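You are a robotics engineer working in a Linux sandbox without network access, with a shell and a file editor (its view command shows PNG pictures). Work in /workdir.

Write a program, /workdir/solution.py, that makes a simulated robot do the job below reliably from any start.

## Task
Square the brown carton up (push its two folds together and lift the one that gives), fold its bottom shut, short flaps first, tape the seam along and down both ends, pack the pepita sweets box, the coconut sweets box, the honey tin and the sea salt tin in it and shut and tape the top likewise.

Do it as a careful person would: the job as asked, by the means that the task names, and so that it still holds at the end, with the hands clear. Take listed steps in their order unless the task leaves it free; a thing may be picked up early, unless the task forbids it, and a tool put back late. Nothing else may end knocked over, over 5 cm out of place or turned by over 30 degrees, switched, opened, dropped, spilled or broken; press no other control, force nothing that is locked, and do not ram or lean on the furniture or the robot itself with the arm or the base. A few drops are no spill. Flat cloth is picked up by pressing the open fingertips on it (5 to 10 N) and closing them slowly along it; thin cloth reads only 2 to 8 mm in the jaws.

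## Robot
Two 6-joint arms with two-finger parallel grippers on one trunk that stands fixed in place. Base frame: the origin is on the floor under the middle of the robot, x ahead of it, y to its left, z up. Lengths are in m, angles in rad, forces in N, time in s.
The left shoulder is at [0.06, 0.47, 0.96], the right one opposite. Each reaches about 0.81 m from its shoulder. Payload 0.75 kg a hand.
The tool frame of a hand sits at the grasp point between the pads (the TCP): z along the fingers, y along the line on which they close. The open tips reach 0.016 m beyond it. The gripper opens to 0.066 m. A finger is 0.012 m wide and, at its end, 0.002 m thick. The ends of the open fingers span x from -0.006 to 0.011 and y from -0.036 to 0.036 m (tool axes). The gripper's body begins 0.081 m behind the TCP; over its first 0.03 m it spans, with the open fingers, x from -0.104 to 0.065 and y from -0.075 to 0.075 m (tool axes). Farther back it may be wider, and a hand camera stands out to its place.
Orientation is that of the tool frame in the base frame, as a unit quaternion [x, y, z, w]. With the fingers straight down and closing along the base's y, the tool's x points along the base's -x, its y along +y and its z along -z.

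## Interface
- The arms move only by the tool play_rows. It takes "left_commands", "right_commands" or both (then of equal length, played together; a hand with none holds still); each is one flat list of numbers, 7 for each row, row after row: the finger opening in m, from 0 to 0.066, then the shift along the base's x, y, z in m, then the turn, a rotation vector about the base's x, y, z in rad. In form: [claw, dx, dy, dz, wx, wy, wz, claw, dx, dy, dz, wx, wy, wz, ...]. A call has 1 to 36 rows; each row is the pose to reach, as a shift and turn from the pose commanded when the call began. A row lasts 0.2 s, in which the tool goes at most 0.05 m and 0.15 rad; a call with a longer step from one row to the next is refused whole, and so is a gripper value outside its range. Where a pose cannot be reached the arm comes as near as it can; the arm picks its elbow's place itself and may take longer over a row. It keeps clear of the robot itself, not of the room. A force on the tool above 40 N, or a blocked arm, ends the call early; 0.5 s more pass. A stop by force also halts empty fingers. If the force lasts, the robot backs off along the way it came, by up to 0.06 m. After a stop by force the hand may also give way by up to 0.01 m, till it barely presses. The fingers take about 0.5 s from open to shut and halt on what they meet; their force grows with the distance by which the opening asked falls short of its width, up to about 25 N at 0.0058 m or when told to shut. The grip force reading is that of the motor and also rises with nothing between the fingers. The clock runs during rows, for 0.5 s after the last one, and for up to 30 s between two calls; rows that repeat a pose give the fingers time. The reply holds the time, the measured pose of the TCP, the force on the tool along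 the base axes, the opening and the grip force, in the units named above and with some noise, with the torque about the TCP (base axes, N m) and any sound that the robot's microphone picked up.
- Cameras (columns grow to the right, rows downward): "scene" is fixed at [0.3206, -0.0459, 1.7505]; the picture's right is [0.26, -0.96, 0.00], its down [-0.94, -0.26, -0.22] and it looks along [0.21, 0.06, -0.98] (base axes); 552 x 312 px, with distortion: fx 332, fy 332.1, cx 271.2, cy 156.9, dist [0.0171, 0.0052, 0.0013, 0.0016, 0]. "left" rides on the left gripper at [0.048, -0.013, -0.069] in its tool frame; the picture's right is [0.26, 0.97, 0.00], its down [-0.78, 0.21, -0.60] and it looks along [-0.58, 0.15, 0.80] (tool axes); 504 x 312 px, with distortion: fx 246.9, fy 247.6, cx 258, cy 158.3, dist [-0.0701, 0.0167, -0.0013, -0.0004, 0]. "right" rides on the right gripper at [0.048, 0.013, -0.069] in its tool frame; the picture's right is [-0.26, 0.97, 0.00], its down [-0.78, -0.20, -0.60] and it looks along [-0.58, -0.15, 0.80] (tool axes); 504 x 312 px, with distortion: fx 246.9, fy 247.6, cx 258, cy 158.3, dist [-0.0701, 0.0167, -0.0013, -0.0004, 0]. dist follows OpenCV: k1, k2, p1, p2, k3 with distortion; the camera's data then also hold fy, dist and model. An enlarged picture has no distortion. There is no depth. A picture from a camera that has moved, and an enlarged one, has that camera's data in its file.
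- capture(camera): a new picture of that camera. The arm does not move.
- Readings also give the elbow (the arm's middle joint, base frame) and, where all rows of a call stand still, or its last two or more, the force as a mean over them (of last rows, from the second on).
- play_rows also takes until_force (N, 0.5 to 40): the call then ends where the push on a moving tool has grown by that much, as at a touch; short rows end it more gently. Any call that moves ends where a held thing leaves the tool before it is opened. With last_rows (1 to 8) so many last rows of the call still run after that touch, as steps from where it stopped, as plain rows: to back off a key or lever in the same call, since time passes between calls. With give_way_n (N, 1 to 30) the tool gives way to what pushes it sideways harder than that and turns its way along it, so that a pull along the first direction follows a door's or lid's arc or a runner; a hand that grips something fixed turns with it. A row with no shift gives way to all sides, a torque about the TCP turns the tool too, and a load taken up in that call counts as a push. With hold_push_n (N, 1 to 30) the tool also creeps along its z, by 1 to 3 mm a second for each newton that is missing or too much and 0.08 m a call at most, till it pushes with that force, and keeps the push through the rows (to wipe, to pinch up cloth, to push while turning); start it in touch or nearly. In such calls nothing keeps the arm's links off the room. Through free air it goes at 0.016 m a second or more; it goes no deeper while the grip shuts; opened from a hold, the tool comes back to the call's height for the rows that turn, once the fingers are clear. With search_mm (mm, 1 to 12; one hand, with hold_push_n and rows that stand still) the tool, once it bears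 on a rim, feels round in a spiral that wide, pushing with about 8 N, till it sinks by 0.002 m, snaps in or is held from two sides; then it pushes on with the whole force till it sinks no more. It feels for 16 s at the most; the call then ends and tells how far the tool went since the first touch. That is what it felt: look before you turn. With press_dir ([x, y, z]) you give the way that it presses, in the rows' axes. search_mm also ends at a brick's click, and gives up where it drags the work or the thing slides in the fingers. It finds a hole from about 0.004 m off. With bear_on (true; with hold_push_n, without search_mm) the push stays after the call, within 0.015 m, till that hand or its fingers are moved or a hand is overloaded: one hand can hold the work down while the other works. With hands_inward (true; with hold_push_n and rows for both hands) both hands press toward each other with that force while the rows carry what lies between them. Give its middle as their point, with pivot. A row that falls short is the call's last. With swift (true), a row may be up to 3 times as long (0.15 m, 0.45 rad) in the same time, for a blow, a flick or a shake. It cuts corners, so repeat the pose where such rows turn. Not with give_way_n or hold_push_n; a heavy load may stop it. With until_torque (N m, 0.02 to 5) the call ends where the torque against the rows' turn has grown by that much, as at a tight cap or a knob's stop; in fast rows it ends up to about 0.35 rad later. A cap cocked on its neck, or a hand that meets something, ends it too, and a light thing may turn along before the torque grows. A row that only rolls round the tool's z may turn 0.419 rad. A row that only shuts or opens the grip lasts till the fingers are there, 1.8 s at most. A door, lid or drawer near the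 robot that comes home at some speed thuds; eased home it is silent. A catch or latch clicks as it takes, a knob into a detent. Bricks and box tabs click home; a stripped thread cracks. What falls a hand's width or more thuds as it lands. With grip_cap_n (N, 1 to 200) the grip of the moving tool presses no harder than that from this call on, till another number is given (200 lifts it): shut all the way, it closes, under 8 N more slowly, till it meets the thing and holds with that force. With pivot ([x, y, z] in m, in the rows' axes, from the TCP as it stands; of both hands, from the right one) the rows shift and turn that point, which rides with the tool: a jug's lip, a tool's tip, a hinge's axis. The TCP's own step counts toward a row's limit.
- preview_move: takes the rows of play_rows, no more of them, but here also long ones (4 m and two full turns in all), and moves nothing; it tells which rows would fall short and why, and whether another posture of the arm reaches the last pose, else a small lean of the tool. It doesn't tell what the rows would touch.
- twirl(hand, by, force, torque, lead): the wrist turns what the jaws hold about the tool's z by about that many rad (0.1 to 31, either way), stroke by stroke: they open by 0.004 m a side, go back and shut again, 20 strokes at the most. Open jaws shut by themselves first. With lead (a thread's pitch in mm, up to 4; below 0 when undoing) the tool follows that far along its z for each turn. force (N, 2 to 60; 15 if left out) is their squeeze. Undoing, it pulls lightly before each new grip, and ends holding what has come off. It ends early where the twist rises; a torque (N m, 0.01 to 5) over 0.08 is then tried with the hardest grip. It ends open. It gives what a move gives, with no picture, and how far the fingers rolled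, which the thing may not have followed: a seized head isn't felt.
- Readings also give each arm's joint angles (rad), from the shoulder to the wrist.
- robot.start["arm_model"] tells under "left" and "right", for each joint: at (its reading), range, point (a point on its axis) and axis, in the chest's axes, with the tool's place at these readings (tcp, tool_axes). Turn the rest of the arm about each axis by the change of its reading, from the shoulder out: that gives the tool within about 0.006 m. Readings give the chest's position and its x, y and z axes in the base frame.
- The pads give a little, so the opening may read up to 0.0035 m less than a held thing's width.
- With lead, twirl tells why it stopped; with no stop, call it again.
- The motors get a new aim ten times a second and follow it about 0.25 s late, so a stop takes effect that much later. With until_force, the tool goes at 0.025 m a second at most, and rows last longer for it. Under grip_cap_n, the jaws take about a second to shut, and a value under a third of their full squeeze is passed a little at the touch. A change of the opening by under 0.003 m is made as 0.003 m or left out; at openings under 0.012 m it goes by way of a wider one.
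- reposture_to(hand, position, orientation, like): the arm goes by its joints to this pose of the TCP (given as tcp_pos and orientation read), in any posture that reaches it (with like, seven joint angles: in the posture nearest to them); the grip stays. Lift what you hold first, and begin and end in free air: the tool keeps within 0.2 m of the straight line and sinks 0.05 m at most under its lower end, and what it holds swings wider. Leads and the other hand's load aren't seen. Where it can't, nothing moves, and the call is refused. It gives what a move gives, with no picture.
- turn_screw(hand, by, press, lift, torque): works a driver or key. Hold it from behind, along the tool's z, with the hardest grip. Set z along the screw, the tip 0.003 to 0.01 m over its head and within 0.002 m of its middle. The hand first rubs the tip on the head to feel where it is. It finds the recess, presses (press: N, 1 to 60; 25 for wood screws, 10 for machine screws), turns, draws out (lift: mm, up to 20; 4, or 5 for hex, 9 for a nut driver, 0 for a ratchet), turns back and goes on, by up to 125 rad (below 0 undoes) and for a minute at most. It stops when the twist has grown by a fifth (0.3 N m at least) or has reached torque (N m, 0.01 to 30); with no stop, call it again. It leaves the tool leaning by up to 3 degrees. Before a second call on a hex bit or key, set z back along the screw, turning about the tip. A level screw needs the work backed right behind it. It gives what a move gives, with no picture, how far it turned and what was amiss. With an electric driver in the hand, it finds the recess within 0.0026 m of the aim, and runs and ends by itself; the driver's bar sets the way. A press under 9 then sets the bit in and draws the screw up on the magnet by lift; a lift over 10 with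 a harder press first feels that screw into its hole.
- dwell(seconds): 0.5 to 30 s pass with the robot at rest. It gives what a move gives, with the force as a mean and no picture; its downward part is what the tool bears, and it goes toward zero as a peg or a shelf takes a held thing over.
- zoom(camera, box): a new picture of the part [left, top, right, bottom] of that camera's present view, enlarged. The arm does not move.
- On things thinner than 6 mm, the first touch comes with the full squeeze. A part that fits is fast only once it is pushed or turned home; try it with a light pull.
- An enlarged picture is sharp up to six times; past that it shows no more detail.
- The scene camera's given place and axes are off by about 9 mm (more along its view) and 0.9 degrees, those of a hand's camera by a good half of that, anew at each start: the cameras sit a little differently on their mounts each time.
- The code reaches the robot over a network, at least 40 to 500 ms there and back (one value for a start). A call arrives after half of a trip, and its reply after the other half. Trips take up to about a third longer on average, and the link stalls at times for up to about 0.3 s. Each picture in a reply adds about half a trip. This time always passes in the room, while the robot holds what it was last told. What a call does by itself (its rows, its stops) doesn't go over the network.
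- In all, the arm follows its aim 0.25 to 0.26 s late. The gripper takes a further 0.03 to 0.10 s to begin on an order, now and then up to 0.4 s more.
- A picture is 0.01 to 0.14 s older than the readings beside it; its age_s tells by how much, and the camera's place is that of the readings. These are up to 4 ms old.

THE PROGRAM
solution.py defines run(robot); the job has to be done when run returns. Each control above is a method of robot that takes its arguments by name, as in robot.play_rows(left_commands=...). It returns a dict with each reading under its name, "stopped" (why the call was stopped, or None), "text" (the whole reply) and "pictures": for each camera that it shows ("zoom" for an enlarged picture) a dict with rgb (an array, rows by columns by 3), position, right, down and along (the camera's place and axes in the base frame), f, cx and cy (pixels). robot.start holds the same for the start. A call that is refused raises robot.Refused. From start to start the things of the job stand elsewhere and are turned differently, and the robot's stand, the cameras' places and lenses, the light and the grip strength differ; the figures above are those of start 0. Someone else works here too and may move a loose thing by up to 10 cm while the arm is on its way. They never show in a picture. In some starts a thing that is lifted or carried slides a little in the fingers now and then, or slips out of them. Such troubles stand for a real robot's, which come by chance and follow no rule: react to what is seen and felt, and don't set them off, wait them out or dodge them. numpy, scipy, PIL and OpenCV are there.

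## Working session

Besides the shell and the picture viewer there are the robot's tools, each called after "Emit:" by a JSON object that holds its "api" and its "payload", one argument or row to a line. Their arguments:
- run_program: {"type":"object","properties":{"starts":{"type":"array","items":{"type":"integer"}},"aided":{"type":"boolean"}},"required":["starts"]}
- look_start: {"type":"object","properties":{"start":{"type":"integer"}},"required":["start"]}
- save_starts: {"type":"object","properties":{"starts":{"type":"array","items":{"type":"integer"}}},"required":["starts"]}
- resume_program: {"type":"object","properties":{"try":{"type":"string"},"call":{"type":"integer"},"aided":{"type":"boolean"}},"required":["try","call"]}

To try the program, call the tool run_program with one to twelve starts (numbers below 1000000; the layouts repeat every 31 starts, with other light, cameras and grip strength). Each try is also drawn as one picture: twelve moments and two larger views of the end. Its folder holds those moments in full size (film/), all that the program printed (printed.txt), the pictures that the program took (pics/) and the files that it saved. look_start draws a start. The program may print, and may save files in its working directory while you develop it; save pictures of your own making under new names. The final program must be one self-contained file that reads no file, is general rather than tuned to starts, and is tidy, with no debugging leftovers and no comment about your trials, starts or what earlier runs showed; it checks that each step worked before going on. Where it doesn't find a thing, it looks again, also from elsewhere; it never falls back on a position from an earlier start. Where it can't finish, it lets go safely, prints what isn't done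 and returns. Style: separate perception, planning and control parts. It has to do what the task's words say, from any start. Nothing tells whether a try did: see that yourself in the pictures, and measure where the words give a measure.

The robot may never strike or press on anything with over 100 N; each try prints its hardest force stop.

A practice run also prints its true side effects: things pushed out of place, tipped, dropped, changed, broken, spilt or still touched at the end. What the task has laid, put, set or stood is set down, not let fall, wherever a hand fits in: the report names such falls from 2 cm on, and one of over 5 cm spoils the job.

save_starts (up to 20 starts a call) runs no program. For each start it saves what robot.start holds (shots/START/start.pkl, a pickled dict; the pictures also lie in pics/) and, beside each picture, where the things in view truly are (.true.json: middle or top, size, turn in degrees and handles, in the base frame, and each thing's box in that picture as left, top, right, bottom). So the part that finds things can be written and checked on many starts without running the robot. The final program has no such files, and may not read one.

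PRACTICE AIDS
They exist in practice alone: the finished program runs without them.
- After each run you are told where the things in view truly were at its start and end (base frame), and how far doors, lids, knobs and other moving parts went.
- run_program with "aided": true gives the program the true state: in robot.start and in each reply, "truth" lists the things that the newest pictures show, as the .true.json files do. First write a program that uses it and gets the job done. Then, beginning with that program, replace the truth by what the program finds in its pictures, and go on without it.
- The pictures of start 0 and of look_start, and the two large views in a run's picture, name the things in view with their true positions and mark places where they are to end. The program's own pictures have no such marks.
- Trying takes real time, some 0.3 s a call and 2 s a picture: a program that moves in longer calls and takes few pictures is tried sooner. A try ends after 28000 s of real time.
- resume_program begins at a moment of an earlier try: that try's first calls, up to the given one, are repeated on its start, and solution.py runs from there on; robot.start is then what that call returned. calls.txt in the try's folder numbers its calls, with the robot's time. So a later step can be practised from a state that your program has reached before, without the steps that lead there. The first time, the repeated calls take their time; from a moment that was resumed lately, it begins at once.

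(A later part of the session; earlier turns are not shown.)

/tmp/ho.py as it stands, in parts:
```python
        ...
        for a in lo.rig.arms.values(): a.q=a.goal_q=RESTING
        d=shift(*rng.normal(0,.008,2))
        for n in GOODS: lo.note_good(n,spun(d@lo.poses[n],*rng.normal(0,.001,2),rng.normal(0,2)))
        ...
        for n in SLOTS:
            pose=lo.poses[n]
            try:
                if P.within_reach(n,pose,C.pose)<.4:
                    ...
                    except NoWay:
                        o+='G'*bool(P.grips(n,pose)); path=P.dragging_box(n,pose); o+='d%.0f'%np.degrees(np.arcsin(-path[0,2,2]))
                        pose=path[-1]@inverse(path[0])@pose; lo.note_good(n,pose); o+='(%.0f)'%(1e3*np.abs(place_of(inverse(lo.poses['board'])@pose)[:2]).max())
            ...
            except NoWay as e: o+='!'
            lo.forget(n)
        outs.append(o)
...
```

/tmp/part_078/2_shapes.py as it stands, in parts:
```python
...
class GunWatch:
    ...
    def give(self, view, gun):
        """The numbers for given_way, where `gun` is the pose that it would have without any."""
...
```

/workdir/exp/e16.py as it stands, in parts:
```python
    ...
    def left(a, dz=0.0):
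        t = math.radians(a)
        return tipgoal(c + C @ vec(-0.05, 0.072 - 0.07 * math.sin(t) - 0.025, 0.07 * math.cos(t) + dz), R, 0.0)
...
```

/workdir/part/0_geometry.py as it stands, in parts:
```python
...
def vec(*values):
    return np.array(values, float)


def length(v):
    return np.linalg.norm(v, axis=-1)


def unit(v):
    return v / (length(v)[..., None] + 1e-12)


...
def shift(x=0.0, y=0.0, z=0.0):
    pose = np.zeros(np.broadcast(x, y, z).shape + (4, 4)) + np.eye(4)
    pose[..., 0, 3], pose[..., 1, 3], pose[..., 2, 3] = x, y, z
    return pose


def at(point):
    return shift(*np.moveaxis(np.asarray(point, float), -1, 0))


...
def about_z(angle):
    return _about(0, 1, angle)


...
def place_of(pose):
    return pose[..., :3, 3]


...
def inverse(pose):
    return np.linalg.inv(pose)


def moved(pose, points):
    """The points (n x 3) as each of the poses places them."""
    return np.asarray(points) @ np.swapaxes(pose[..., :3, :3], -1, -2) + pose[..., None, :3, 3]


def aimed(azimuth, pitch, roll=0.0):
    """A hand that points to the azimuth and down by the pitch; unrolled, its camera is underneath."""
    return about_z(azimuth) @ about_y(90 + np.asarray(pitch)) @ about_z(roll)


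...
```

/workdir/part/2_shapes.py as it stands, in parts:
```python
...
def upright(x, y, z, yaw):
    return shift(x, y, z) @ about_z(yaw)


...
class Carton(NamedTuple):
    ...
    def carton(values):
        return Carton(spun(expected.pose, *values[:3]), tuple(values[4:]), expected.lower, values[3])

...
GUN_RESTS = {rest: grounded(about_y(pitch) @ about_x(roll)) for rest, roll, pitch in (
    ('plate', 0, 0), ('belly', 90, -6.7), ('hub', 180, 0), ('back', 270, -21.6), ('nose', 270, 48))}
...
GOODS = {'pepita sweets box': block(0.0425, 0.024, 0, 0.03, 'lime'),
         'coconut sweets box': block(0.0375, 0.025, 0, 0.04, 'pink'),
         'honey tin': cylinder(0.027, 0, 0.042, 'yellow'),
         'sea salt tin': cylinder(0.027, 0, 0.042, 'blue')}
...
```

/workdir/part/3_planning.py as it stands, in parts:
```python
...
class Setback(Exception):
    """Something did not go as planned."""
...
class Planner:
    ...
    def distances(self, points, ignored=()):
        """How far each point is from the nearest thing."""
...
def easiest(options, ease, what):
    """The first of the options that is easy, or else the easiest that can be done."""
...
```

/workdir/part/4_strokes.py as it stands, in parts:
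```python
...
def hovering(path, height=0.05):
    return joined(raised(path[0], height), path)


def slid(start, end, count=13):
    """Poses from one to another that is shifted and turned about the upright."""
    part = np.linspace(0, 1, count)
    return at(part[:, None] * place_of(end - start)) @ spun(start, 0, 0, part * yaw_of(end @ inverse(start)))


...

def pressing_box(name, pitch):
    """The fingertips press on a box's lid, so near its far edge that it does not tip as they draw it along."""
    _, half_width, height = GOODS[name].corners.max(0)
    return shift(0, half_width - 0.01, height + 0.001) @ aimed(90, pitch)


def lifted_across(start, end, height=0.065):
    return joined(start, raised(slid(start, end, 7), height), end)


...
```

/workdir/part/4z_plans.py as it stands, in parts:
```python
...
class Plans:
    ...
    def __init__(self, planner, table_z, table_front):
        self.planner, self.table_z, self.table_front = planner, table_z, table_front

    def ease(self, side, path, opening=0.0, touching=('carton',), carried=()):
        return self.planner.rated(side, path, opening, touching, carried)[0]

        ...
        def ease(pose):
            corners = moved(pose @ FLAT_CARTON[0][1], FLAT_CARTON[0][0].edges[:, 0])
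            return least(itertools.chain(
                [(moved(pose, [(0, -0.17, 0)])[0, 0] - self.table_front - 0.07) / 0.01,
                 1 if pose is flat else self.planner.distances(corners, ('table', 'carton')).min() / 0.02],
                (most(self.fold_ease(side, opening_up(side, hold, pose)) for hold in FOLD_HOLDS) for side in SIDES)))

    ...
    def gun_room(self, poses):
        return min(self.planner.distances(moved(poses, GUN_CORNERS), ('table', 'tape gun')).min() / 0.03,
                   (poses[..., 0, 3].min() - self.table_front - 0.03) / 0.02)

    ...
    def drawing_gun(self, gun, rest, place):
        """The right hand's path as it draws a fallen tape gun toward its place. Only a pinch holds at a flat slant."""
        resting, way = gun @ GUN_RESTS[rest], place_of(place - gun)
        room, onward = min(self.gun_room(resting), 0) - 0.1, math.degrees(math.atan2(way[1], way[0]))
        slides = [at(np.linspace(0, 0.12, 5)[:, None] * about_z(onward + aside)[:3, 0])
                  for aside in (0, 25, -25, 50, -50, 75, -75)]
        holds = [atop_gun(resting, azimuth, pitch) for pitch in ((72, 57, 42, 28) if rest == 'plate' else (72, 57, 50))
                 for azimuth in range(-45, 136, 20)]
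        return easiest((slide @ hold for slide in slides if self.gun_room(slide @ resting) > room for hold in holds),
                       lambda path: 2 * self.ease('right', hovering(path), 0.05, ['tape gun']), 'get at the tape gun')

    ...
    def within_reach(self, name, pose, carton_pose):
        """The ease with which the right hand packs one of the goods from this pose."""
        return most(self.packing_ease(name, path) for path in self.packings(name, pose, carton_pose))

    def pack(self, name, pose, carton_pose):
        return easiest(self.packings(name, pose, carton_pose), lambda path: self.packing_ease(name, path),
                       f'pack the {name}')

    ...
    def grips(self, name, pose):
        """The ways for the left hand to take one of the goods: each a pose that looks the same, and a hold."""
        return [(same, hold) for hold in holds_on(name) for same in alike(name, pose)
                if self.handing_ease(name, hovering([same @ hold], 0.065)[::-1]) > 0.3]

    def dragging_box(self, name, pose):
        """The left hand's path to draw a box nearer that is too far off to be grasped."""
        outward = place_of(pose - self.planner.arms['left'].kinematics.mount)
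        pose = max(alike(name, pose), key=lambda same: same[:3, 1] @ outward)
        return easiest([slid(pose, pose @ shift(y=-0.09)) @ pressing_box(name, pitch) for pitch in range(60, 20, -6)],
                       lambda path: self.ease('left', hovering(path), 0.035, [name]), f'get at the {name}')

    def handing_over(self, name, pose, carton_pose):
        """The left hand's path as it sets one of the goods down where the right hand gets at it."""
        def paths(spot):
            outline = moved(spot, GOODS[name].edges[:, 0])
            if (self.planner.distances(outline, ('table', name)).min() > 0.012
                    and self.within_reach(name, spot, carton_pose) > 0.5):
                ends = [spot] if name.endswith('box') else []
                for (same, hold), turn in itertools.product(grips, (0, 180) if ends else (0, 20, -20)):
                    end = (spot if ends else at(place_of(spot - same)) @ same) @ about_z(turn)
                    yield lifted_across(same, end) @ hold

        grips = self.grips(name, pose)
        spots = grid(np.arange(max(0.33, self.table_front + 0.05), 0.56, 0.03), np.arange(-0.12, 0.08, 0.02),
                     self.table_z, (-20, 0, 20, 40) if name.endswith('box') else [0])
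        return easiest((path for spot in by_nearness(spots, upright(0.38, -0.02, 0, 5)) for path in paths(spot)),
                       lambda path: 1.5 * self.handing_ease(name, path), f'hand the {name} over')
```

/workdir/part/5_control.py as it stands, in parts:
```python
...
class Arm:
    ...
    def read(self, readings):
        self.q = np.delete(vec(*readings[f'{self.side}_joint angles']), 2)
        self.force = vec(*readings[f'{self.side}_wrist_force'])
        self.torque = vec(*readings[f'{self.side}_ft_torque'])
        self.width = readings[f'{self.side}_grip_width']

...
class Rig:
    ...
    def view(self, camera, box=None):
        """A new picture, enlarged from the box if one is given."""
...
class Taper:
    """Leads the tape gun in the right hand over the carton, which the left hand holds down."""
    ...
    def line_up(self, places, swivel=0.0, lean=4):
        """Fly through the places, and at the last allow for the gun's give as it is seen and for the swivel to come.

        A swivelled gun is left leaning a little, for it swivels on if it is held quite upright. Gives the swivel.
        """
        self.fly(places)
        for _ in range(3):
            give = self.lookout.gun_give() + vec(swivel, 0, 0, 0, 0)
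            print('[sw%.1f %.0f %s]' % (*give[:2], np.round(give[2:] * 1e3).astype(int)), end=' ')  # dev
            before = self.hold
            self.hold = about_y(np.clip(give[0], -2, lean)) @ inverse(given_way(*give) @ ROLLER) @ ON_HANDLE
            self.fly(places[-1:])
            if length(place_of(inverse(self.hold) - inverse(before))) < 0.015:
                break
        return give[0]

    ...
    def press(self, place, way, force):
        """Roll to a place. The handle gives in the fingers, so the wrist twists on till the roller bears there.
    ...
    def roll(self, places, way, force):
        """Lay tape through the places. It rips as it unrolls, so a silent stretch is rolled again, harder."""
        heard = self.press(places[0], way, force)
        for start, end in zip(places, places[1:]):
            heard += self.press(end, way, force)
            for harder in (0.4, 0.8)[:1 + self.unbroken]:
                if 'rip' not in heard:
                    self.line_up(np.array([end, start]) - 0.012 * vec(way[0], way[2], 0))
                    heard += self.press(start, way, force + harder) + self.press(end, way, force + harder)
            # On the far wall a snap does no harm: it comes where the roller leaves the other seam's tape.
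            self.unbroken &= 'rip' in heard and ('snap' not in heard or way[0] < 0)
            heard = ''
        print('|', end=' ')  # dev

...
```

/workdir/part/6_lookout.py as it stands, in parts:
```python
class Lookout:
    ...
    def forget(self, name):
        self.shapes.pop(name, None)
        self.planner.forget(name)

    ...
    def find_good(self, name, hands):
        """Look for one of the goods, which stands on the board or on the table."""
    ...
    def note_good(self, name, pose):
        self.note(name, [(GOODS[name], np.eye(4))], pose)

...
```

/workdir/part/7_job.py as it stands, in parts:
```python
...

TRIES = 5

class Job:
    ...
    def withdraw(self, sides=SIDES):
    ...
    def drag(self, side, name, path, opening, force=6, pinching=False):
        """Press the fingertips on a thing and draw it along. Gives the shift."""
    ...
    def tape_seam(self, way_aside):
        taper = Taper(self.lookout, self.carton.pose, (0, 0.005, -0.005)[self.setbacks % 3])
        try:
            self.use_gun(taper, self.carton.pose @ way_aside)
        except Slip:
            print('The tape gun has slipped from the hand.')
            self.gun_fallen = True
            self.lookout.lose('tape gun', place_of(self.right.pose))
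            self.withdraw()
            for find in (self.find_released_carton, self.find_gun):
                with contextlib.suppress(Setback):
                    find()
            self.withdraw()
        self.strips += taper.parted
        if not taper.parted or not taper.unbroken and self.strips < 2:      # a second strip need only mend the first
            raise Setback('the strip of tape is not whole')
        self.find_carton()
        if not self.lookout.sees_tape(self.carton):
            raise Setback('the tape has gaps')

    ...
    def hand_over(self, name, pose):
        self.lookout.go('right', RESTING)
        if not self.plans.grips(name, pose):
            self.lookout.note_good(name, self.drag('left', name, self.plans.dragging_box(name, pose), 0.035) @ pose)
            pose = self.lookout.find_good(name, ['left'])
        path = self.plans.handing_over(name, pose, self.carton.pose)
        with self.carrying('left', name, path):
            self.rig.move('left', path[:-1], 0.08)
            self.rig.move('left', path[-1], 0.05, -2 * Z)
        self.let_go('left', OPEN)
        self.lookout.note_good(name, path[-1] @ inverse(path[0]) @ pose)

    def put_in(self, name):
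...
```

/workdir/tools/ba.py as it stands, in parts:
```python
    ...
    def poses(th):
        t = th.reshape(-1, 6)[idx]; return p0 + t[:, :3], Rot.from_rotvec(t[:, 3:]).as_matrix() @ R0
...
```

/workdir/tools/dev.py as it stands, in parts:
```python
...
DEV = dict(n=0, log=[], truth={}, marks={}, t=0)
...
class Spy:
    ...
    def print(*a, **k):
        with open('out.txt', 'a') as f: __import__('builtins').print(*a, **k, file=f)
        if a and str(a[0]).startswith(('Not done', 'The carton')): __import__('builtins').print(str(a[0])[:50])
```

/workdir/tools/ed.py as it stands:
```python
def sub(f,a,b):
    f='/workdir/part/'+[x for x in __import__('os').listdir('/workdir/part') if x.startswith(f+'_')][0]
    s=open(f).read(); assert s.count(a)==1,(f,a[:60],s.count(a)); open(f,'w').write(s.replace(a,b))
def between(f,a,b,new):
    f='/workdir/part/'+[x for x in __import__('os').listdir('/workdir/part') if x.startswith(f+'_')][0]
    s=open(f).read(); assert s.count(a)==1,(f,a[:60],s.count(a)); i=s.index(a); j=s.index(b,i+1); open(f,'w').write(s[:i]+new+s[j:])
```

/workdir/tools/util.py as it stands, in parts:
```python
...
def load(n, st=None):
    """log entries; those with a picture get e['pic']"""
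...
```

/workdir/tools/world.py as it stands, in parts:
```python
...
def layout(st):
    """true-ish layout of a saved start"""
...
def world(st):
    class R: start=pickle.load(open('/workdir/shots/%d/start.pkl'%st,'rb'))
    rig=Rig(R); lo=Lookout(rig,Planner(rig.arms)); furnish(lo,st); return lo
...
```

```bash
cd /workdir && python3 - <<'EOF'
import pickle
for st,f in {21:.32,22:.285,26:.30,28:.24,29:.30}.items():
    p='/workdir/shots/%d/layout.pkl'%st; P,_=pickle.load(open(p,'rb')); pickle.dump((P,f),open(p,'wb'))
EOF
cat > /tmp/e3.py <<'EOF'
exec(open('/workdir/tools/ed.py').read())
sub('0', '''def aimed(azimuth, pitch, roll=0.0):''', '''def azimuth_of(way):
    return math.degrees(math.atan2(way[1], way[0]))


def aimed(azimuth, pitch, roll=0.0):''')
between('4', 'def pressing_box(', 'def lifted_across(', '''def drawing_good(name, pose, way, hand):
    """The fingertips press on the lid of one of the goods, so far back that it does not tip, and draw it along."""
    lid = place_of(pose) + (GOODS[name].corners[:, 2].max() + 0.001) * Z
    return at(lid - 0.013 * unit(way) + np.linspace(0 * way, way, 5)) @ hand


''')
between('4z', '    def dragging_box(', '    def handing_over(', '''    def drawing_good(self, name, pose):
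        """The left hand's path to draw one of the goods nearer that it cannot take where it is."""
        def slides_freely(way):
            outline = moved(slid(pose, at(way) @ pose, 7), GOODS[name].edges[:, 0])
            feet = (outline + outline.mean(1, keepdims=True)) / 2
            feet[..., 2] = pose[2, 3] - 0.004
            return (self.planner.distances(outline + 0.006 * Z, [name]).min() > 0.003
                    and self.planner.distances(feet, [name]).max() < 0)

        outward = azimuth_of(place_of(pose - self.planner.arms['left'].kinematics.mount))
        ways = [-far * about_z(outward + aside)[:3, 0] for far in (0.09, 0.06, 0.04) for aside in (0, 25, -25, 50, -50)]
        ways = sorted(filter(slides_freely, ways), key=lambda way: not self.grips(name, at(way) @ pose))
        return easiest((drawing_good(name, pose, way, aimed(outward + aside, pitch))
                        for way in ways for pitch in (64, 56, 48) for aside in (0, 20, -20)),
                       lambda path: 3 * self.ease('left', hovering(path), 0.026, [name]), f'get at the {name}')

''')
sub('4z', '''        resting, way = gun @ GUN_RESTS[rest], place_of(place - gun)
        room, onward = min(self.gun_room(resting), 0) - 0.1, math.degrees(math.atan2(way[1], way[0]))
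''', '''        resting, onward = gun @ GUN_RESTS[rest], azimuth_of(place_of(place - gun))
        room = min(self.gun_room(resting), 0) - 0.1
''')
sub('7', '''        if not self.plans.grips(name, pose):
            self.lookout.note_good(name, self.drag('left', name, self.plans.dragging_box(name, pose), 0.035) @ pose)
            pose = self.lookout.find_good(name, ['left'])
        path = self.plans.handing_over(name, pose, self.carton.pose)
''', '''        try:
            path = self.plans.handing_over(name, pose, self.carton.pose)
        except NoWay:
            self.lookout.note_good(name, self.drag('left', name, self.plans.drawing_good(name, pose), 0.026) @ pose)
            pose = self.lookout.find_good(name, ['left'])
            path = self.plans.handing_over(name, pose, self.carton.pose)
''')
sub('7', 'TRIES = 5', 'TRIES = 8')
sub('7', '''        if not taper.parted or not taper.unbroken and self.strips < 2:      # a second strip need only mend the first
            raise Setback('the strip of tape is not whole')
''', '''        whole = taper.parted and (taper.unbroken or self.strips > 1)      # a second strip need only mend the first
        if not whole and not (self.strips and self.setbacks > 3):         # at the last, the look at it decides
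            raise Setback('the strip of tape is not whole')
''')
sub('5', '''            before = self.hold
''', '''            if abs(give[0]) > 16:
                raise Setback('the tape gun has swivelled in the fingers')
            before = self.hold
''')
sub('5', '''            heard += self.press(end, way, force)
            for harder''', '''            if way[0] < 0:
                end = self.climb(end, way, force, heard)
                heard += self.rig.sounds
            else:
                heard += self.press(end, way, force)
            for harder''')
EOF
grep -n "math.atan2\|arctan2" part/*.py | cut -c1-150; sed -n '/^def yaw_of/,/^$/p' part/0_geometry.py
```

```text
part/0_geometry.py:87:    return math.degrees(math.atan2(pose[1, 0], pose[0, 0]))
part/0_geometry.py:157:        upper, fore, kink = math.hypot(0.0595, 0.3), 0.3, math.atan2(0.0595, 0.3)
part/0_geometry.py:160:        waist = np.arctan2(y, x)
part/0_geometry.py:161:        lean = np.arctan2(np.hypot(x, y), z) - np.arctan2(fore * np.sin(bend), upper + fore * cos)
part/0_geometry.py:164:                          np.arctan2(k * rest[..., 1, 2], k * rest[..., 0, 2]),
part/0_geometry.py:166:                          np.arctan2(k * rest[..., 2, 1], -k * rest[..., 2, 0])], -1) for k in (1, -1)]
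part/4z_plans.py:173:        room, onward = min(self.gun_room(resting), 0) - 0.1, math.degrees(math.atan2(way[1], way[0]))
def yaw_of(pose):
    return math.degrees(math.atan2(pose[1, 0], pose[0, 0]))
```

```bash
cd /workdir && python3 - <<'EOF'
s=open('/tmp/e3.py').read(); s=s[:s.index("sub('5', '''            before")]
s+='''
sub('0', """    return math.degrees(math.atan2(pose[1, 0], pose[0, 0]))""", """    return azimuth_of(pose[:, 0])""")
sub('5', """            before = self.hold
""", """            if abs(give[0]) > self.most_swivel:
                raise Setback('the tape gun has swivelled in the fingers')
            before = self.hold
""")
sub('5', """    def __init__(self, lookout, carton_pose, aside):
        self.lookout, self.rig = lookout, lookout.rig
        self.frame, self.axes = carton_pose @ shift(y=aside), carton_pose[:3, :3]
""", """    def __init__(self, lookout, carton_pose, setbacks):
        self.lookout, self.rig, self.most_swivel = lookout, lookout.rig, 16 + setbacks
        self.frame, self.axes = carton_pose @ shift(y=(0, 0.005, -0.005)[setbacks % 3]), carton_pose[:3, :3]
""")
sub('7', "Taper(self.lookout, self.carton.pose, (0, 0.005, -0.005)[self.setbacks % 3])", "Taper(self.lookout, self.carton.pose, self.setbacks)")
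sub('5', """so a silent stretch is rolled again, harder.\\"\\"\\"
        heard = self.press(places[0], way, force)
        for start, end in zip(places, places[1:]):
            heard += self.press(end, way, force)
""", """so a silent stretch is rolled again, harder.

        Up the far wall the roller lags, the more so the more twist it needs. There a silent stretch is first lengthened.
        \\"\\"\\"
        heard, climbing = self.press(places[0], way, force), way[0] < 0
        for start, end in zip(places, places[1:]):
            end = end + vec(0, 0.0004 * self.twist * climbing, 0)
            heard += self.press(end, way, force)
            if climbing and 'rip' not in heard:
                self.twist *= 1.1
                heard += self.press(end + vec(0, 0.007, 0), way, force)
""")
sub('5', "('snap' not in heard or way[0] < 0)", "('snap' not in heard or climbing)")
'''
open('/tmp/e3.py','w').write(s)
EOF
python3 /tmp/e3.py; python3 - <<'EOF'
exec(open('/workdir/tools/ed.py').read())
sub('0','''def azimuth_of(way):
    return math.degrees(math.atan2(way[1], way[0]))


''','')
sub('0','def yaw_of(pose):','''def azimuth_of(way):
    return math.degrees(math.atan2(way[1], way[0]))


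def yaw_of(pose):''')
EOF
awk 'length>124 && !/# dev$/{print FILENAME": "FNR}' part/*.py
sed -i 's/P.dragging_box/P.drawing_good/; s/d=shift(\*rng.normal(0,.008,2))/d=shift(*rng.normal(0,.012,2))/' /tmp/ho.py
time (timeout 280 python3 /tmp/ho.py 0 5 14 1 0 12 26 28 22 9 10 > /tmp/ho0.txt 2>&1 & timeout 280 python3 /tmp/ho.py 1 5 14 1 3 21 25 29 30 27 23 > /tmp/ho1.txt 2>&1; wait); cat /tmp/ho0.txt /tmp/ho1.txt | cut -c1-150
```

```text
14 hhd64(44)h hhd64(42)h hhd64(45)h hhd64(43)h hhd64(42)h
1 hhd64(59)h hhd64(61)h hhd64(62)h hhd56(60)!d64(84) hhd56(67)d64(78)
0 hhhh hhd64(42)h hhd64(41)h hhd64(39)h hhhh
12 hhhh hhhh hhhh hhhh hhhh
26 hhhh hhhh hhhh hhhh hhhh
28 hhhh hhhh hhhh hhhh hhhh
22 hhhh hhhh hhhh hhhh hhhh
9 hhhh hhhh hhhh hhhh hhhh
10 hhhh hhhh hhhh hhhh hhhh
14 hhd64(42)h hhd64(43)h hhd64(45)h hhd64(41)h hhd64(43)h
1 hhd56(61)!d64(84) hhd56(64)d64(79) hhd56(57)d64(75) hhd48(61)!d64(85) hhd64(63)h
3 hhhh hhhh hhhh hhhh hhhh
21 hhhh hhhh hhhh hhhh hhhh
25 hhhh hhhh hhhh hhd48(72)h hhhh
29 hhhh hhhh hhhh hhhh hhhh
30 hhhh hhhh hhhh hhhh hhhh
27 hhhh hhhh hhhh hhhh hhhh
23 hhhh hhhh hhhh hhhh hhhh
real	0m57.155s
user	1m42.479s
sys	0m0.163s
```

```bash
cd /workdir && python3 - <<'EOF'
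s=open('/tmp/ho.py').read()
a=s.index("            pose=lo.poses[n]\n"); b=s.index("            lo.forget(n)")
s=s[:a]+'''            for tr in range(4):
              pose=lo.poses[n]
              try:
                if P.within_reach(n,pose,C.pose)<.4:
                    try: path=P.handing_over(n,pose,C.pose); o+='h'
                    except NoWay:
                        o+='G'*bool(P.grips(n,pose)); path=P.drawing_good(n,pose); o+='d%.0f'%np.degrees(np.arcsin(-path[0,2,2]))
                        pose=path[-1]@inverse(path[0])@pose; lo.note_good(n,pose); o+='(%.0f)'%(1e3*length(place_of(path[-1]-path[0])))
                        path=P.handing_over(n,pose,C.pose)
                    pose=path[-1]@inverse(path[0])@pose; lo.note_good(n,pose)
                else: o+='.'
                P.pack(n,pose,C.pose); break
              except NoWay as e: o+='!'
'''+s[b:]
open('/tmp/ho.py','w').write(s)
EOF
time (timeout 280 python3 /tmp/ho.py 0 5 1 1 25 > /tmp/ho0.txt 2>&1 & timeout 280 python3 /tmp/ho.py 1 5 14 1 1 > /tmp/ho1.txt 2>&1; wait); cat /tmp/ho0.txt /tmp/ho1.txt | cut -c1-190; python3 - <<'EOF'
exec(open('/workdir/tools/world.py').read())
P,f=layout(1); print({n:(place_of(p)[:2].round(3),round(yaw_of(p))) for n,p in P.items()})
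EOF
```

```text
1 hhd56(90)d64(90) hhd56(90)d64(90) hhd56(90)d64(90) hhd56(90)!d64(40)d64(90) hhd56(90)d64(60)
1 hhd64(90)h hhd64(90)h hhd64(90)h hhd56(90)!d64(40)d64(90) hhd56(90)d64(90)
25 hhhh hhhh hhd48(90)h hhhh hhhh
14 hhd64(90)h hhd64(90)h hhd64(90)h hhd64(90)h hhd64(90)h
1 hhd56(90)!d64(40)d64(90) hhd56(90)d64(90) hhd56(90)d64(60) hhd48(90)!d64(40)d64(90) hhd64(90)h
1 hhd56(90)d64(90) hhd64(90)h hhd56(90)d64(90) hhd64(90)d64(90) hhd64(90)h
{'pepita sweets box': (array([0.575, 0.15 ]), 71), 'coconut sweets box': (array([0.695, 0.226]), 79), 'honey tin': (array([0.667, 0.125]), 75), 'sea salt tin': (array([0.603, 0.252]), 75), 'carton': (array([ 0.464, -0.053]), 14), 'tape gun': (array([ 0.562, -0.568]), 11), 'board': (array([0.635, 0.188]), 75)}
real	0m48.064s
user	1m28.745s
sys	0m0.182s
```

```bash
cd /workdir && cat > exp/h1.py <<'EOF'
def truly(name):
    t = DEV['truth'][name]
    return upright(*t['centre'], t['yaw'])


def main(job):
    job.withdraw()
    for name in ('honey tin', 'sea salt tin'):
        pass
    for name, far, aside, pitch in (('pepita sweets box', 0.03, 150, 48), ('pepita sweets box', 0.03, -30, 64),
                                    ('coconut sweets box', 0.03, 40, 56), ('honey tin', 0.02, -60, 56)):
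        try:
            pose = job.lookout.find_good(name, ['left']); before = truly(name)
            out = azimuth_of(place_of(pose - job.left.kinematics.mount))
            way = -far * about_z(out + aside)[:3, 0]
            job.lookout.note_good(name, job.drag('left', name, drawing_good(name, pose, way, aimed(out, pitch)), 0.026) @ pose)
            job.rig.view('scene')
            print(name, pitch, 'asked', way.round(3), 'got', place_of(truly(name) - before), yaw_of(truly(name)) - yaw_of(before), DEV['truth'][name]['tilt'])
        except Setback as e:
            print(name, 'setback', e); job.withdraw(['left'])
EOF
tools/mk exp/h1.py 94/22:102; sed -n '/^def run/,$p' tools/dev.py | head -50
```

```text
def run(robot):
    RESUME = min(globals()['RESUME'], key=lambda r: abs(r[2] - robot.start['t']), default=None)
    DEV['n'] = RESUME[0] if RESUME else 0
    robot = DEV['robot'] = Spy(robot)
    if RESUME and RESUME[1]:
        job, DEV['truth'] = thaw(base64.b64decode(RESUME[1]))
    else:
        if 'scene' not in robot.start['pictures']:
            robot.start = {**robot.start, 'pictures': robot.capture(camera='scene')['pictures']}
        job = Job(robot)
    DEV['job'] = job
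    try:
        main(job) if 'main' in globals() else job.run()
    except Exception:
        print(''.join(traceback.format_exc().splitlines(True)[-7:]) * (sys.exc_info()[0] is not Setback))
    finally:
        mark('end')
        for e in DEV['log']:
            if 'view' in e: e['view']._colours = {}
        open('log.bin', 'wb').write(freeze((DEV['log'], DEV['marks'])))
        print('calls', DEV['n'], 't', DEV['t'])
Arm.contact = (0, 0, 0); Job.setbacks = Job.strips = 0; Job.gun_fallen = False
if __name__ != 'sol':
    def print(*a, **k):
        with open('out.txt', 'a') as f: __import__('builtins').print(*a, **k, file=f)
        if a and str(a[0]).startswith(('Not done', 'The carton')): __import__('builtins').print(str(a[0])[:50])
```

Emit:
{"api": "resume_program", "payload": {
  "try": "094_start22",
  "call": 102,
  "aided": true
}}

```text
start 22: the program ran to its end; ended at 231 s after 37 calls; force stops 0; side effects: none; picture: runs/102_start22/film.png
truly, at the start (base frame, m): brown carton middle [0.411, -0.177, 0.732], turned -98.0 degrees; pepita sweets box middle [0.572, 0.102, 0.753], turned -167.0 degrees; brown carton inside top [0.367, -0.171, 0.803], turned -98.0 degrees; coconut sweets box middle [0.444, 0.163, 0.758], turned -159.0 degrees; honey tin middle [0.545, 0.194, 0.759], turned -163.0 degrees; sea salt tin middle [0.472, 0.072, 0.759], turned -163.0 degrees; brown carton left wall middle [0.416, -0.147, 0.738], turned to 2.0 degrees (shut 90.0, open 0.0); brown carton left bottom flap middle [0.334, -0.135, 0.738], turned to 0.0 degrees (shut 90.0, open 0.0); brown carton front bottom flap middle [0.326, -0.164, 0.732], turned to 0.0 degrees (shut 90.0, open 0.0); brown carton left top flap middle [0.497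, -0.159, 0.738], turned to 0.0 degrees (shut 90.0, open 0.0); brown carton front top flap middle [0.497, -0.19, 0.732], turned to 0.0 degrees (shut 90.0, open 0.0); brown carton back wall middle [0.391, -0.316, 0.741], turned to 178.0 degrees (shut 90.0, open 0.0); brown carton back bottom flap middle [0.305, -0.303, 0.741], turned to 0.0 degrees (shut 90.0, open 0.0); parts board middle [0.511, 0.133, 0.734], turned -163.0 degrees; brown carton back top flap middle [0.476, -0.328, 0.741], turned to 0.0 degrees (shut 90.0, open 0.0); carton leaflet middle [0.788, -0.121, 0.863], turned -90.0 degrees
truly, at the end (base frame, m): pepita sweets box middle [0.558, 0.124, 0.753], turned -166.0 degrees; brown carton inside top [0.367, -0.171, 0.803], turned -98.0 degrees; coconut sweets box middle [0.444, 0.163, 0.758], turned -159.0 degrees; honey tin middle [0.545, 0.194, 0.759], turned -163.0 degrees; sea salt tin middle [0.472, 0.072, 0.759], turned -163.0 degrees; brown carton back bottom flap middle [0.305, -0.303, 0.741], turned to 0.0 degrees (shut 90.0, open 0.0); brown carton back wall middle [0.391, -0.316, 0.741], turned to 178.0 degrees (shut 90.0, open 0.0); brown carton back top flap middle [0.476, -0.328, 0.741], turned to 0.0 degrees (shut 90.0, open 0.0)
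truly, parts that move: brown carton left wall turns from 90 (shut) to 0 (open) degrees: 2 at the start, 2 to 2 on the way, 2 at the end; brown carton left bottom flap turns from 90 (shut) to 0 (open) degrees: 0 at the start, 0 to 0 on the way, 0 at the end; brown carton front bottom flap turns from 90 (shut) to 0 (open) degrees: 0 at the start, 0 to 0 on the way, 0 at the end; brown carton left top flap turns from 90 (shut) to 0 (open) degrees: 0 at the start, 0 to 0 on the way, 0 at the end; brown carton front top flap turns from 90 (shut) to 0 (open) degrees: 0 at the start, 0 to 0 on the way, 0 at the end; brown carton back wall turns from 90 (shut) to 0 (open) degrees: 178 at the start, 178 to 178 on the way, 178 at the end; brown carton back bottom flap turns from 90 (shut) to 0 (open) degrees: 0 at the start, 0 to 0 on the way, 0 at the end; brown carton back top flap turns from 90 (shut) to 0 (open) degrees: 0 at the start, 0 to 0 on the way, 0 at the end
```

```bash
cd /workdir; cat exp/h1.py; tail -60 runs/102_start22/out.txt
```

```text
def truly(name):
    t = DEV['truth'][name]
    return upright(*t['centre'], t['yaw'])


def main(job):
    job.withdraw()
    for name in ('honey tin', 'sea salt tin'):
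        pass
    for name, far, aside, pitch in (('pepita sweets box', 0.03, 150, 48), ('pepita sweets box', 0.03, -30, 64),
                                    ('coconut sweets box', 0.03, 40, 56), ('honey tin', 0.02, -60, 56)):
        try:
            pose = job.lookout.find_good(name, ['left']); before = truly(name)
            out = azimuth_of(place_of(pose - job.left.kinematics.mount))
            way = -far * about_z(out + aside)[:3, 0]
            job.lookout.note_good(name, job.drag('left', name, drawing_good(name, pose, way, aimed(out, pitch)), 0.026) @ pose)
            job.rig.view('scene')
            print(name, pitch, 'asked', way.round(3), 'got', place_of(truly(name) - before), yaw_of(truly(name)) - yaw_of(before), DEV['truth'][name]['tilt'])
        except Setback as e:
            print(name, 'setback', e); job.withdraw(['left'])
f68 110 SETBACK the left hand has no room or reach drag:2213>approach:2189
pepita sweets box setback the left hand has no room or reach
f68 pepita sweets box 64 asked [-0.013  0.027 -0.   ] got [-0.014  0.022  0.   ] 1.0 0
f72 131 SETBACK the left hand has no room or reach drag:2213>approach:2189
coconut sweets box setback the left hand has no room or reach
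f73 137 SETBACK the left hand has no room or reach drag:2213>approach:2189
honey tin setback the left hand has no room or reach
calls 139 t 230.6
```

```bash
cd /workdir; tools/mk; (timeout 500 tools/dry 3 > /tmp/d3.txt 2>&1 &) ; timeout 500 tools/dry 14 > /tmp/d14.txt 2>&1; sleep 5; tail -5 /tmp/d3.txt; echo ---; tail -5 /tmp/d14.txt
```

```text
f100 f100 pDone: pack the pepita sweets box
mccnf100 flat 24.0 sDone: shut and tape its top
f100 f100 pDone: put the tape gun back
The carton is packed and taped shut.
calls 697 t 1228
---
f100 f100 pDone: pack the pepita sweets box
mccnf100 flat 24.0 sDone: shut and tape its top
f100 f100 pDone: put the tape gun back
The carton is packed and taped shut.
calls 711 t 1251
```

```bash
cd /workdir; diff -r backup/part_099 part | head -300
```

```text
diff -r backup/part_099/0_geometry.py part/0_geometry.py
85a86,89
> def azimuth_of(way):
>     return math.degrees(math.atan2(way[1], way[0]))
> 
> 
87c91
<     return math.degrees(math.atan2(pose[1, 0], pose[0, 0]))
---
>     return azimuth_of(pose[:, 0])
diff -r backup/part_099/4_strokes.py part/4_strokes.py
328,331c328,331
< def pressing_box(name, pitch):
<     """The fingertips press on a box's lid, so near its far edge that it does not tip as they draw it along."""
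<     _, half_width, height = GOODS[name].corners.max(0)
<     return shift(0, half_width - 0.01, height + 0.001) @ aimed(90, pitch)
---
> def drawing_good(name, pose, way, hand):
>     """The fingertips press on the lid of one of the goods, so far back that it does not tip, and draw it along."""
>     lid = place_of(pose) + (GOODS[name].corners[:, 2].max() + 0.001) * Z
>     return at(lid - 0.013 * unit(way) + np.linspace(0 * way, way, 5)) @ hand
diff -r backup/part_099/4z_plans.py part/4z_plans.py
172,173c172,173
<         resting, way = gun @ GUN_RESTS[rest], place_of(place - gun)
<         room, onward = min(self.gun_room(resting), 0) - 0.1, math.degrees(math.atan2(way[1], way[0]))
---
>         resting, onward = gun @ GUN_RESTS[rest], azimuth_of(place_of(place - gun))
>         room = min(self.gun_room(resting), 0) - 0.1
235,240c235,249
<     def dragging_box(self, name, pose):
<         """The left hand's path to draw a box nearer that is too far off to be grasped."""
<         outward = place_of(pose - self.planner.arms['left'].kinematics.mount)
<         pose = max(alike(name, pose), key=lambda same: same[:3, 1] @ outward)
<         return easiest([slid(pose, pose @ shift(y=-0.09)) @ pressing_box(name, pitch) for pitch in range(60, 20, -6)],
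<                        lambda path: self.ease('left', hovering(path), 0.035, [name]), f'get at the {name}')
---
>     def drawing_good(self, name, pose):
>         """The left hand's path to draw one of the goods nearer that it cannot take where it is."""
>         def slides_freely(way):
>             outline = moved(slid(pose, at(way) @ pose, 7), GOODS[name].edges[:, 0])
>             feet = (outline + outline.mean(1, keepdims=True)) / 2
>             feet[..., 2] = pose[2, 3] - 0.004
>             return (self.planner.distances(outline + 0.006 * Z, [name]).min() > 0.003
>                     and self.planner.distances(feet, [name]).max() < 0)
> 
>         outward = azimuth_of(place_of(pose - self.planner.arms['left'].kinematics.mount))
>         ways = [-far * about_z(outward + aside)[:3, 0] for far in (0.09, 0.06, 0.04) for aside in (0, 25, -25, 50, -50)]
>         ways = sorted(filter(slides_freely, ways), key=lambda way: not self.grips(name, at(way) @ pose))
>         return easiest((drawing_good(name, pose, way, aimed(outward + aside, pitch))
>                         for way in ways for pitch in (64, 56, 48) for aside in (0, 20, -20)),
>                        lambda path: 3 * self.ease('left', hovering(path), 0.026, [name]), f'get at the {name}')
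diff -r backup/part_099/5_control.py part/5_control.py
204,206c204,206
<     def __init__(self, lookout, carton_pose, aside):
<         self.lookout, self.rig = lookout, lookout.rig
<         self.frame, self.axes = carton_pose @ shift(y=aside), carton_pose[:3, :3]
---
>     def __init__(self, lookout, carton_pose, setbacks):
>         self.lookout, self.rig, self.most_swivel = lookout, lookout.rig, 16 + setbacks
>         self.frame, self.axes = carton_pose @ shift(y=(0, 0.005, -0.005)[setbacks % 3]), carton_pose[:3, :3]
246a247,248
>             if abs(give[0]) > self.most_swivel:
>                 raise Setback('the tape gun has swivelled in the fingers')
279,280c281,285
<         """Lay tape through the places. It rips as it unrolls, so a silent stretch is rolled again, harder."""
<         heard = self.press(places[0], way, force)
---
>         """Lay tape through the places. It rips as it unrolls, so a silent stretch is rolled again, harder.
> 
>         Up the far wall the roller lags, the more so the more twist it needs. There a silent stretch is first lengthened.
>         """
>         heard, climbing = self.press(places[0], way, force), way[0] < 0
281a287
>             end = end + vec(0, 0.0004 * self.twist * climbing, 0)
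282a289,291
>             if climbing and 'rip' not in heard:
>                 self.twist *= 1.1
>                 heard += self.press(end + vec(0, 0.007, 0), way, force)
288c297
<             self.unbroken &= 'rip' in heard and ('snap' not in heard or way[0] < 0)
---
>             self.unbroken &= 'rip' in heard and ('snap' not in heard or climbing)
diff -r backup/part_099/7_job.py part/7_job.py
5c5
< TRIES = 5
---
> TRIES = 8
329c329
<         taper = Taper(self.lookout, self.carton.pose, (0, 0.005, -0.005)[self.setbacks % 3])
---
>         taper = Taper(self.lookout, self.carton.pose, self.setbacks)
342c342,343
<         if not taper.parted or not taper.unbroken and self.strips < 2:      # a second strip need only mend the first
---
>         whole = taper.parted and (taper.unbroken or self.strips > 1)      # a second strip need only mend the first
>         if not whole and not (self.strips and self.setbacks > 3):         # at the last, the look at it decides
488,489c489,492
<         if not self.plans.grips(name, pose):
<             self.lookout.note_good(name, self.drag('left', name, self.plans.dragging_box(name, pose), 0.035) @ pose)
---
>         try:
>             path = self.plans.handing_over(name, pose, self.carton.pose)
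>         except NoWay:
>             self.lookout.note_good(name, self.drag('left', name, self.plans.drawing_good(name, pose), 0.026) @ pose)
491c494
<         path = self.plans.handing_over(name, pose, self.carton.pose)
---
>             path = self.plans.handing_over(name, pose, self.carton.pose)
```

```bash
cd /workdir; tools/mk final; rm -rf backup/part_103; cp -r part backup/part_103; cp solution.py backup/solution_103.py; grep -c "dev" solution.py; python3 -c "import ast;ast.parse(open('solution.py').read())"; python3 -m pyflakes solution.py 2>/dev/null | head; wc -l solution.py
```

```text
0
2663 solution.py
```

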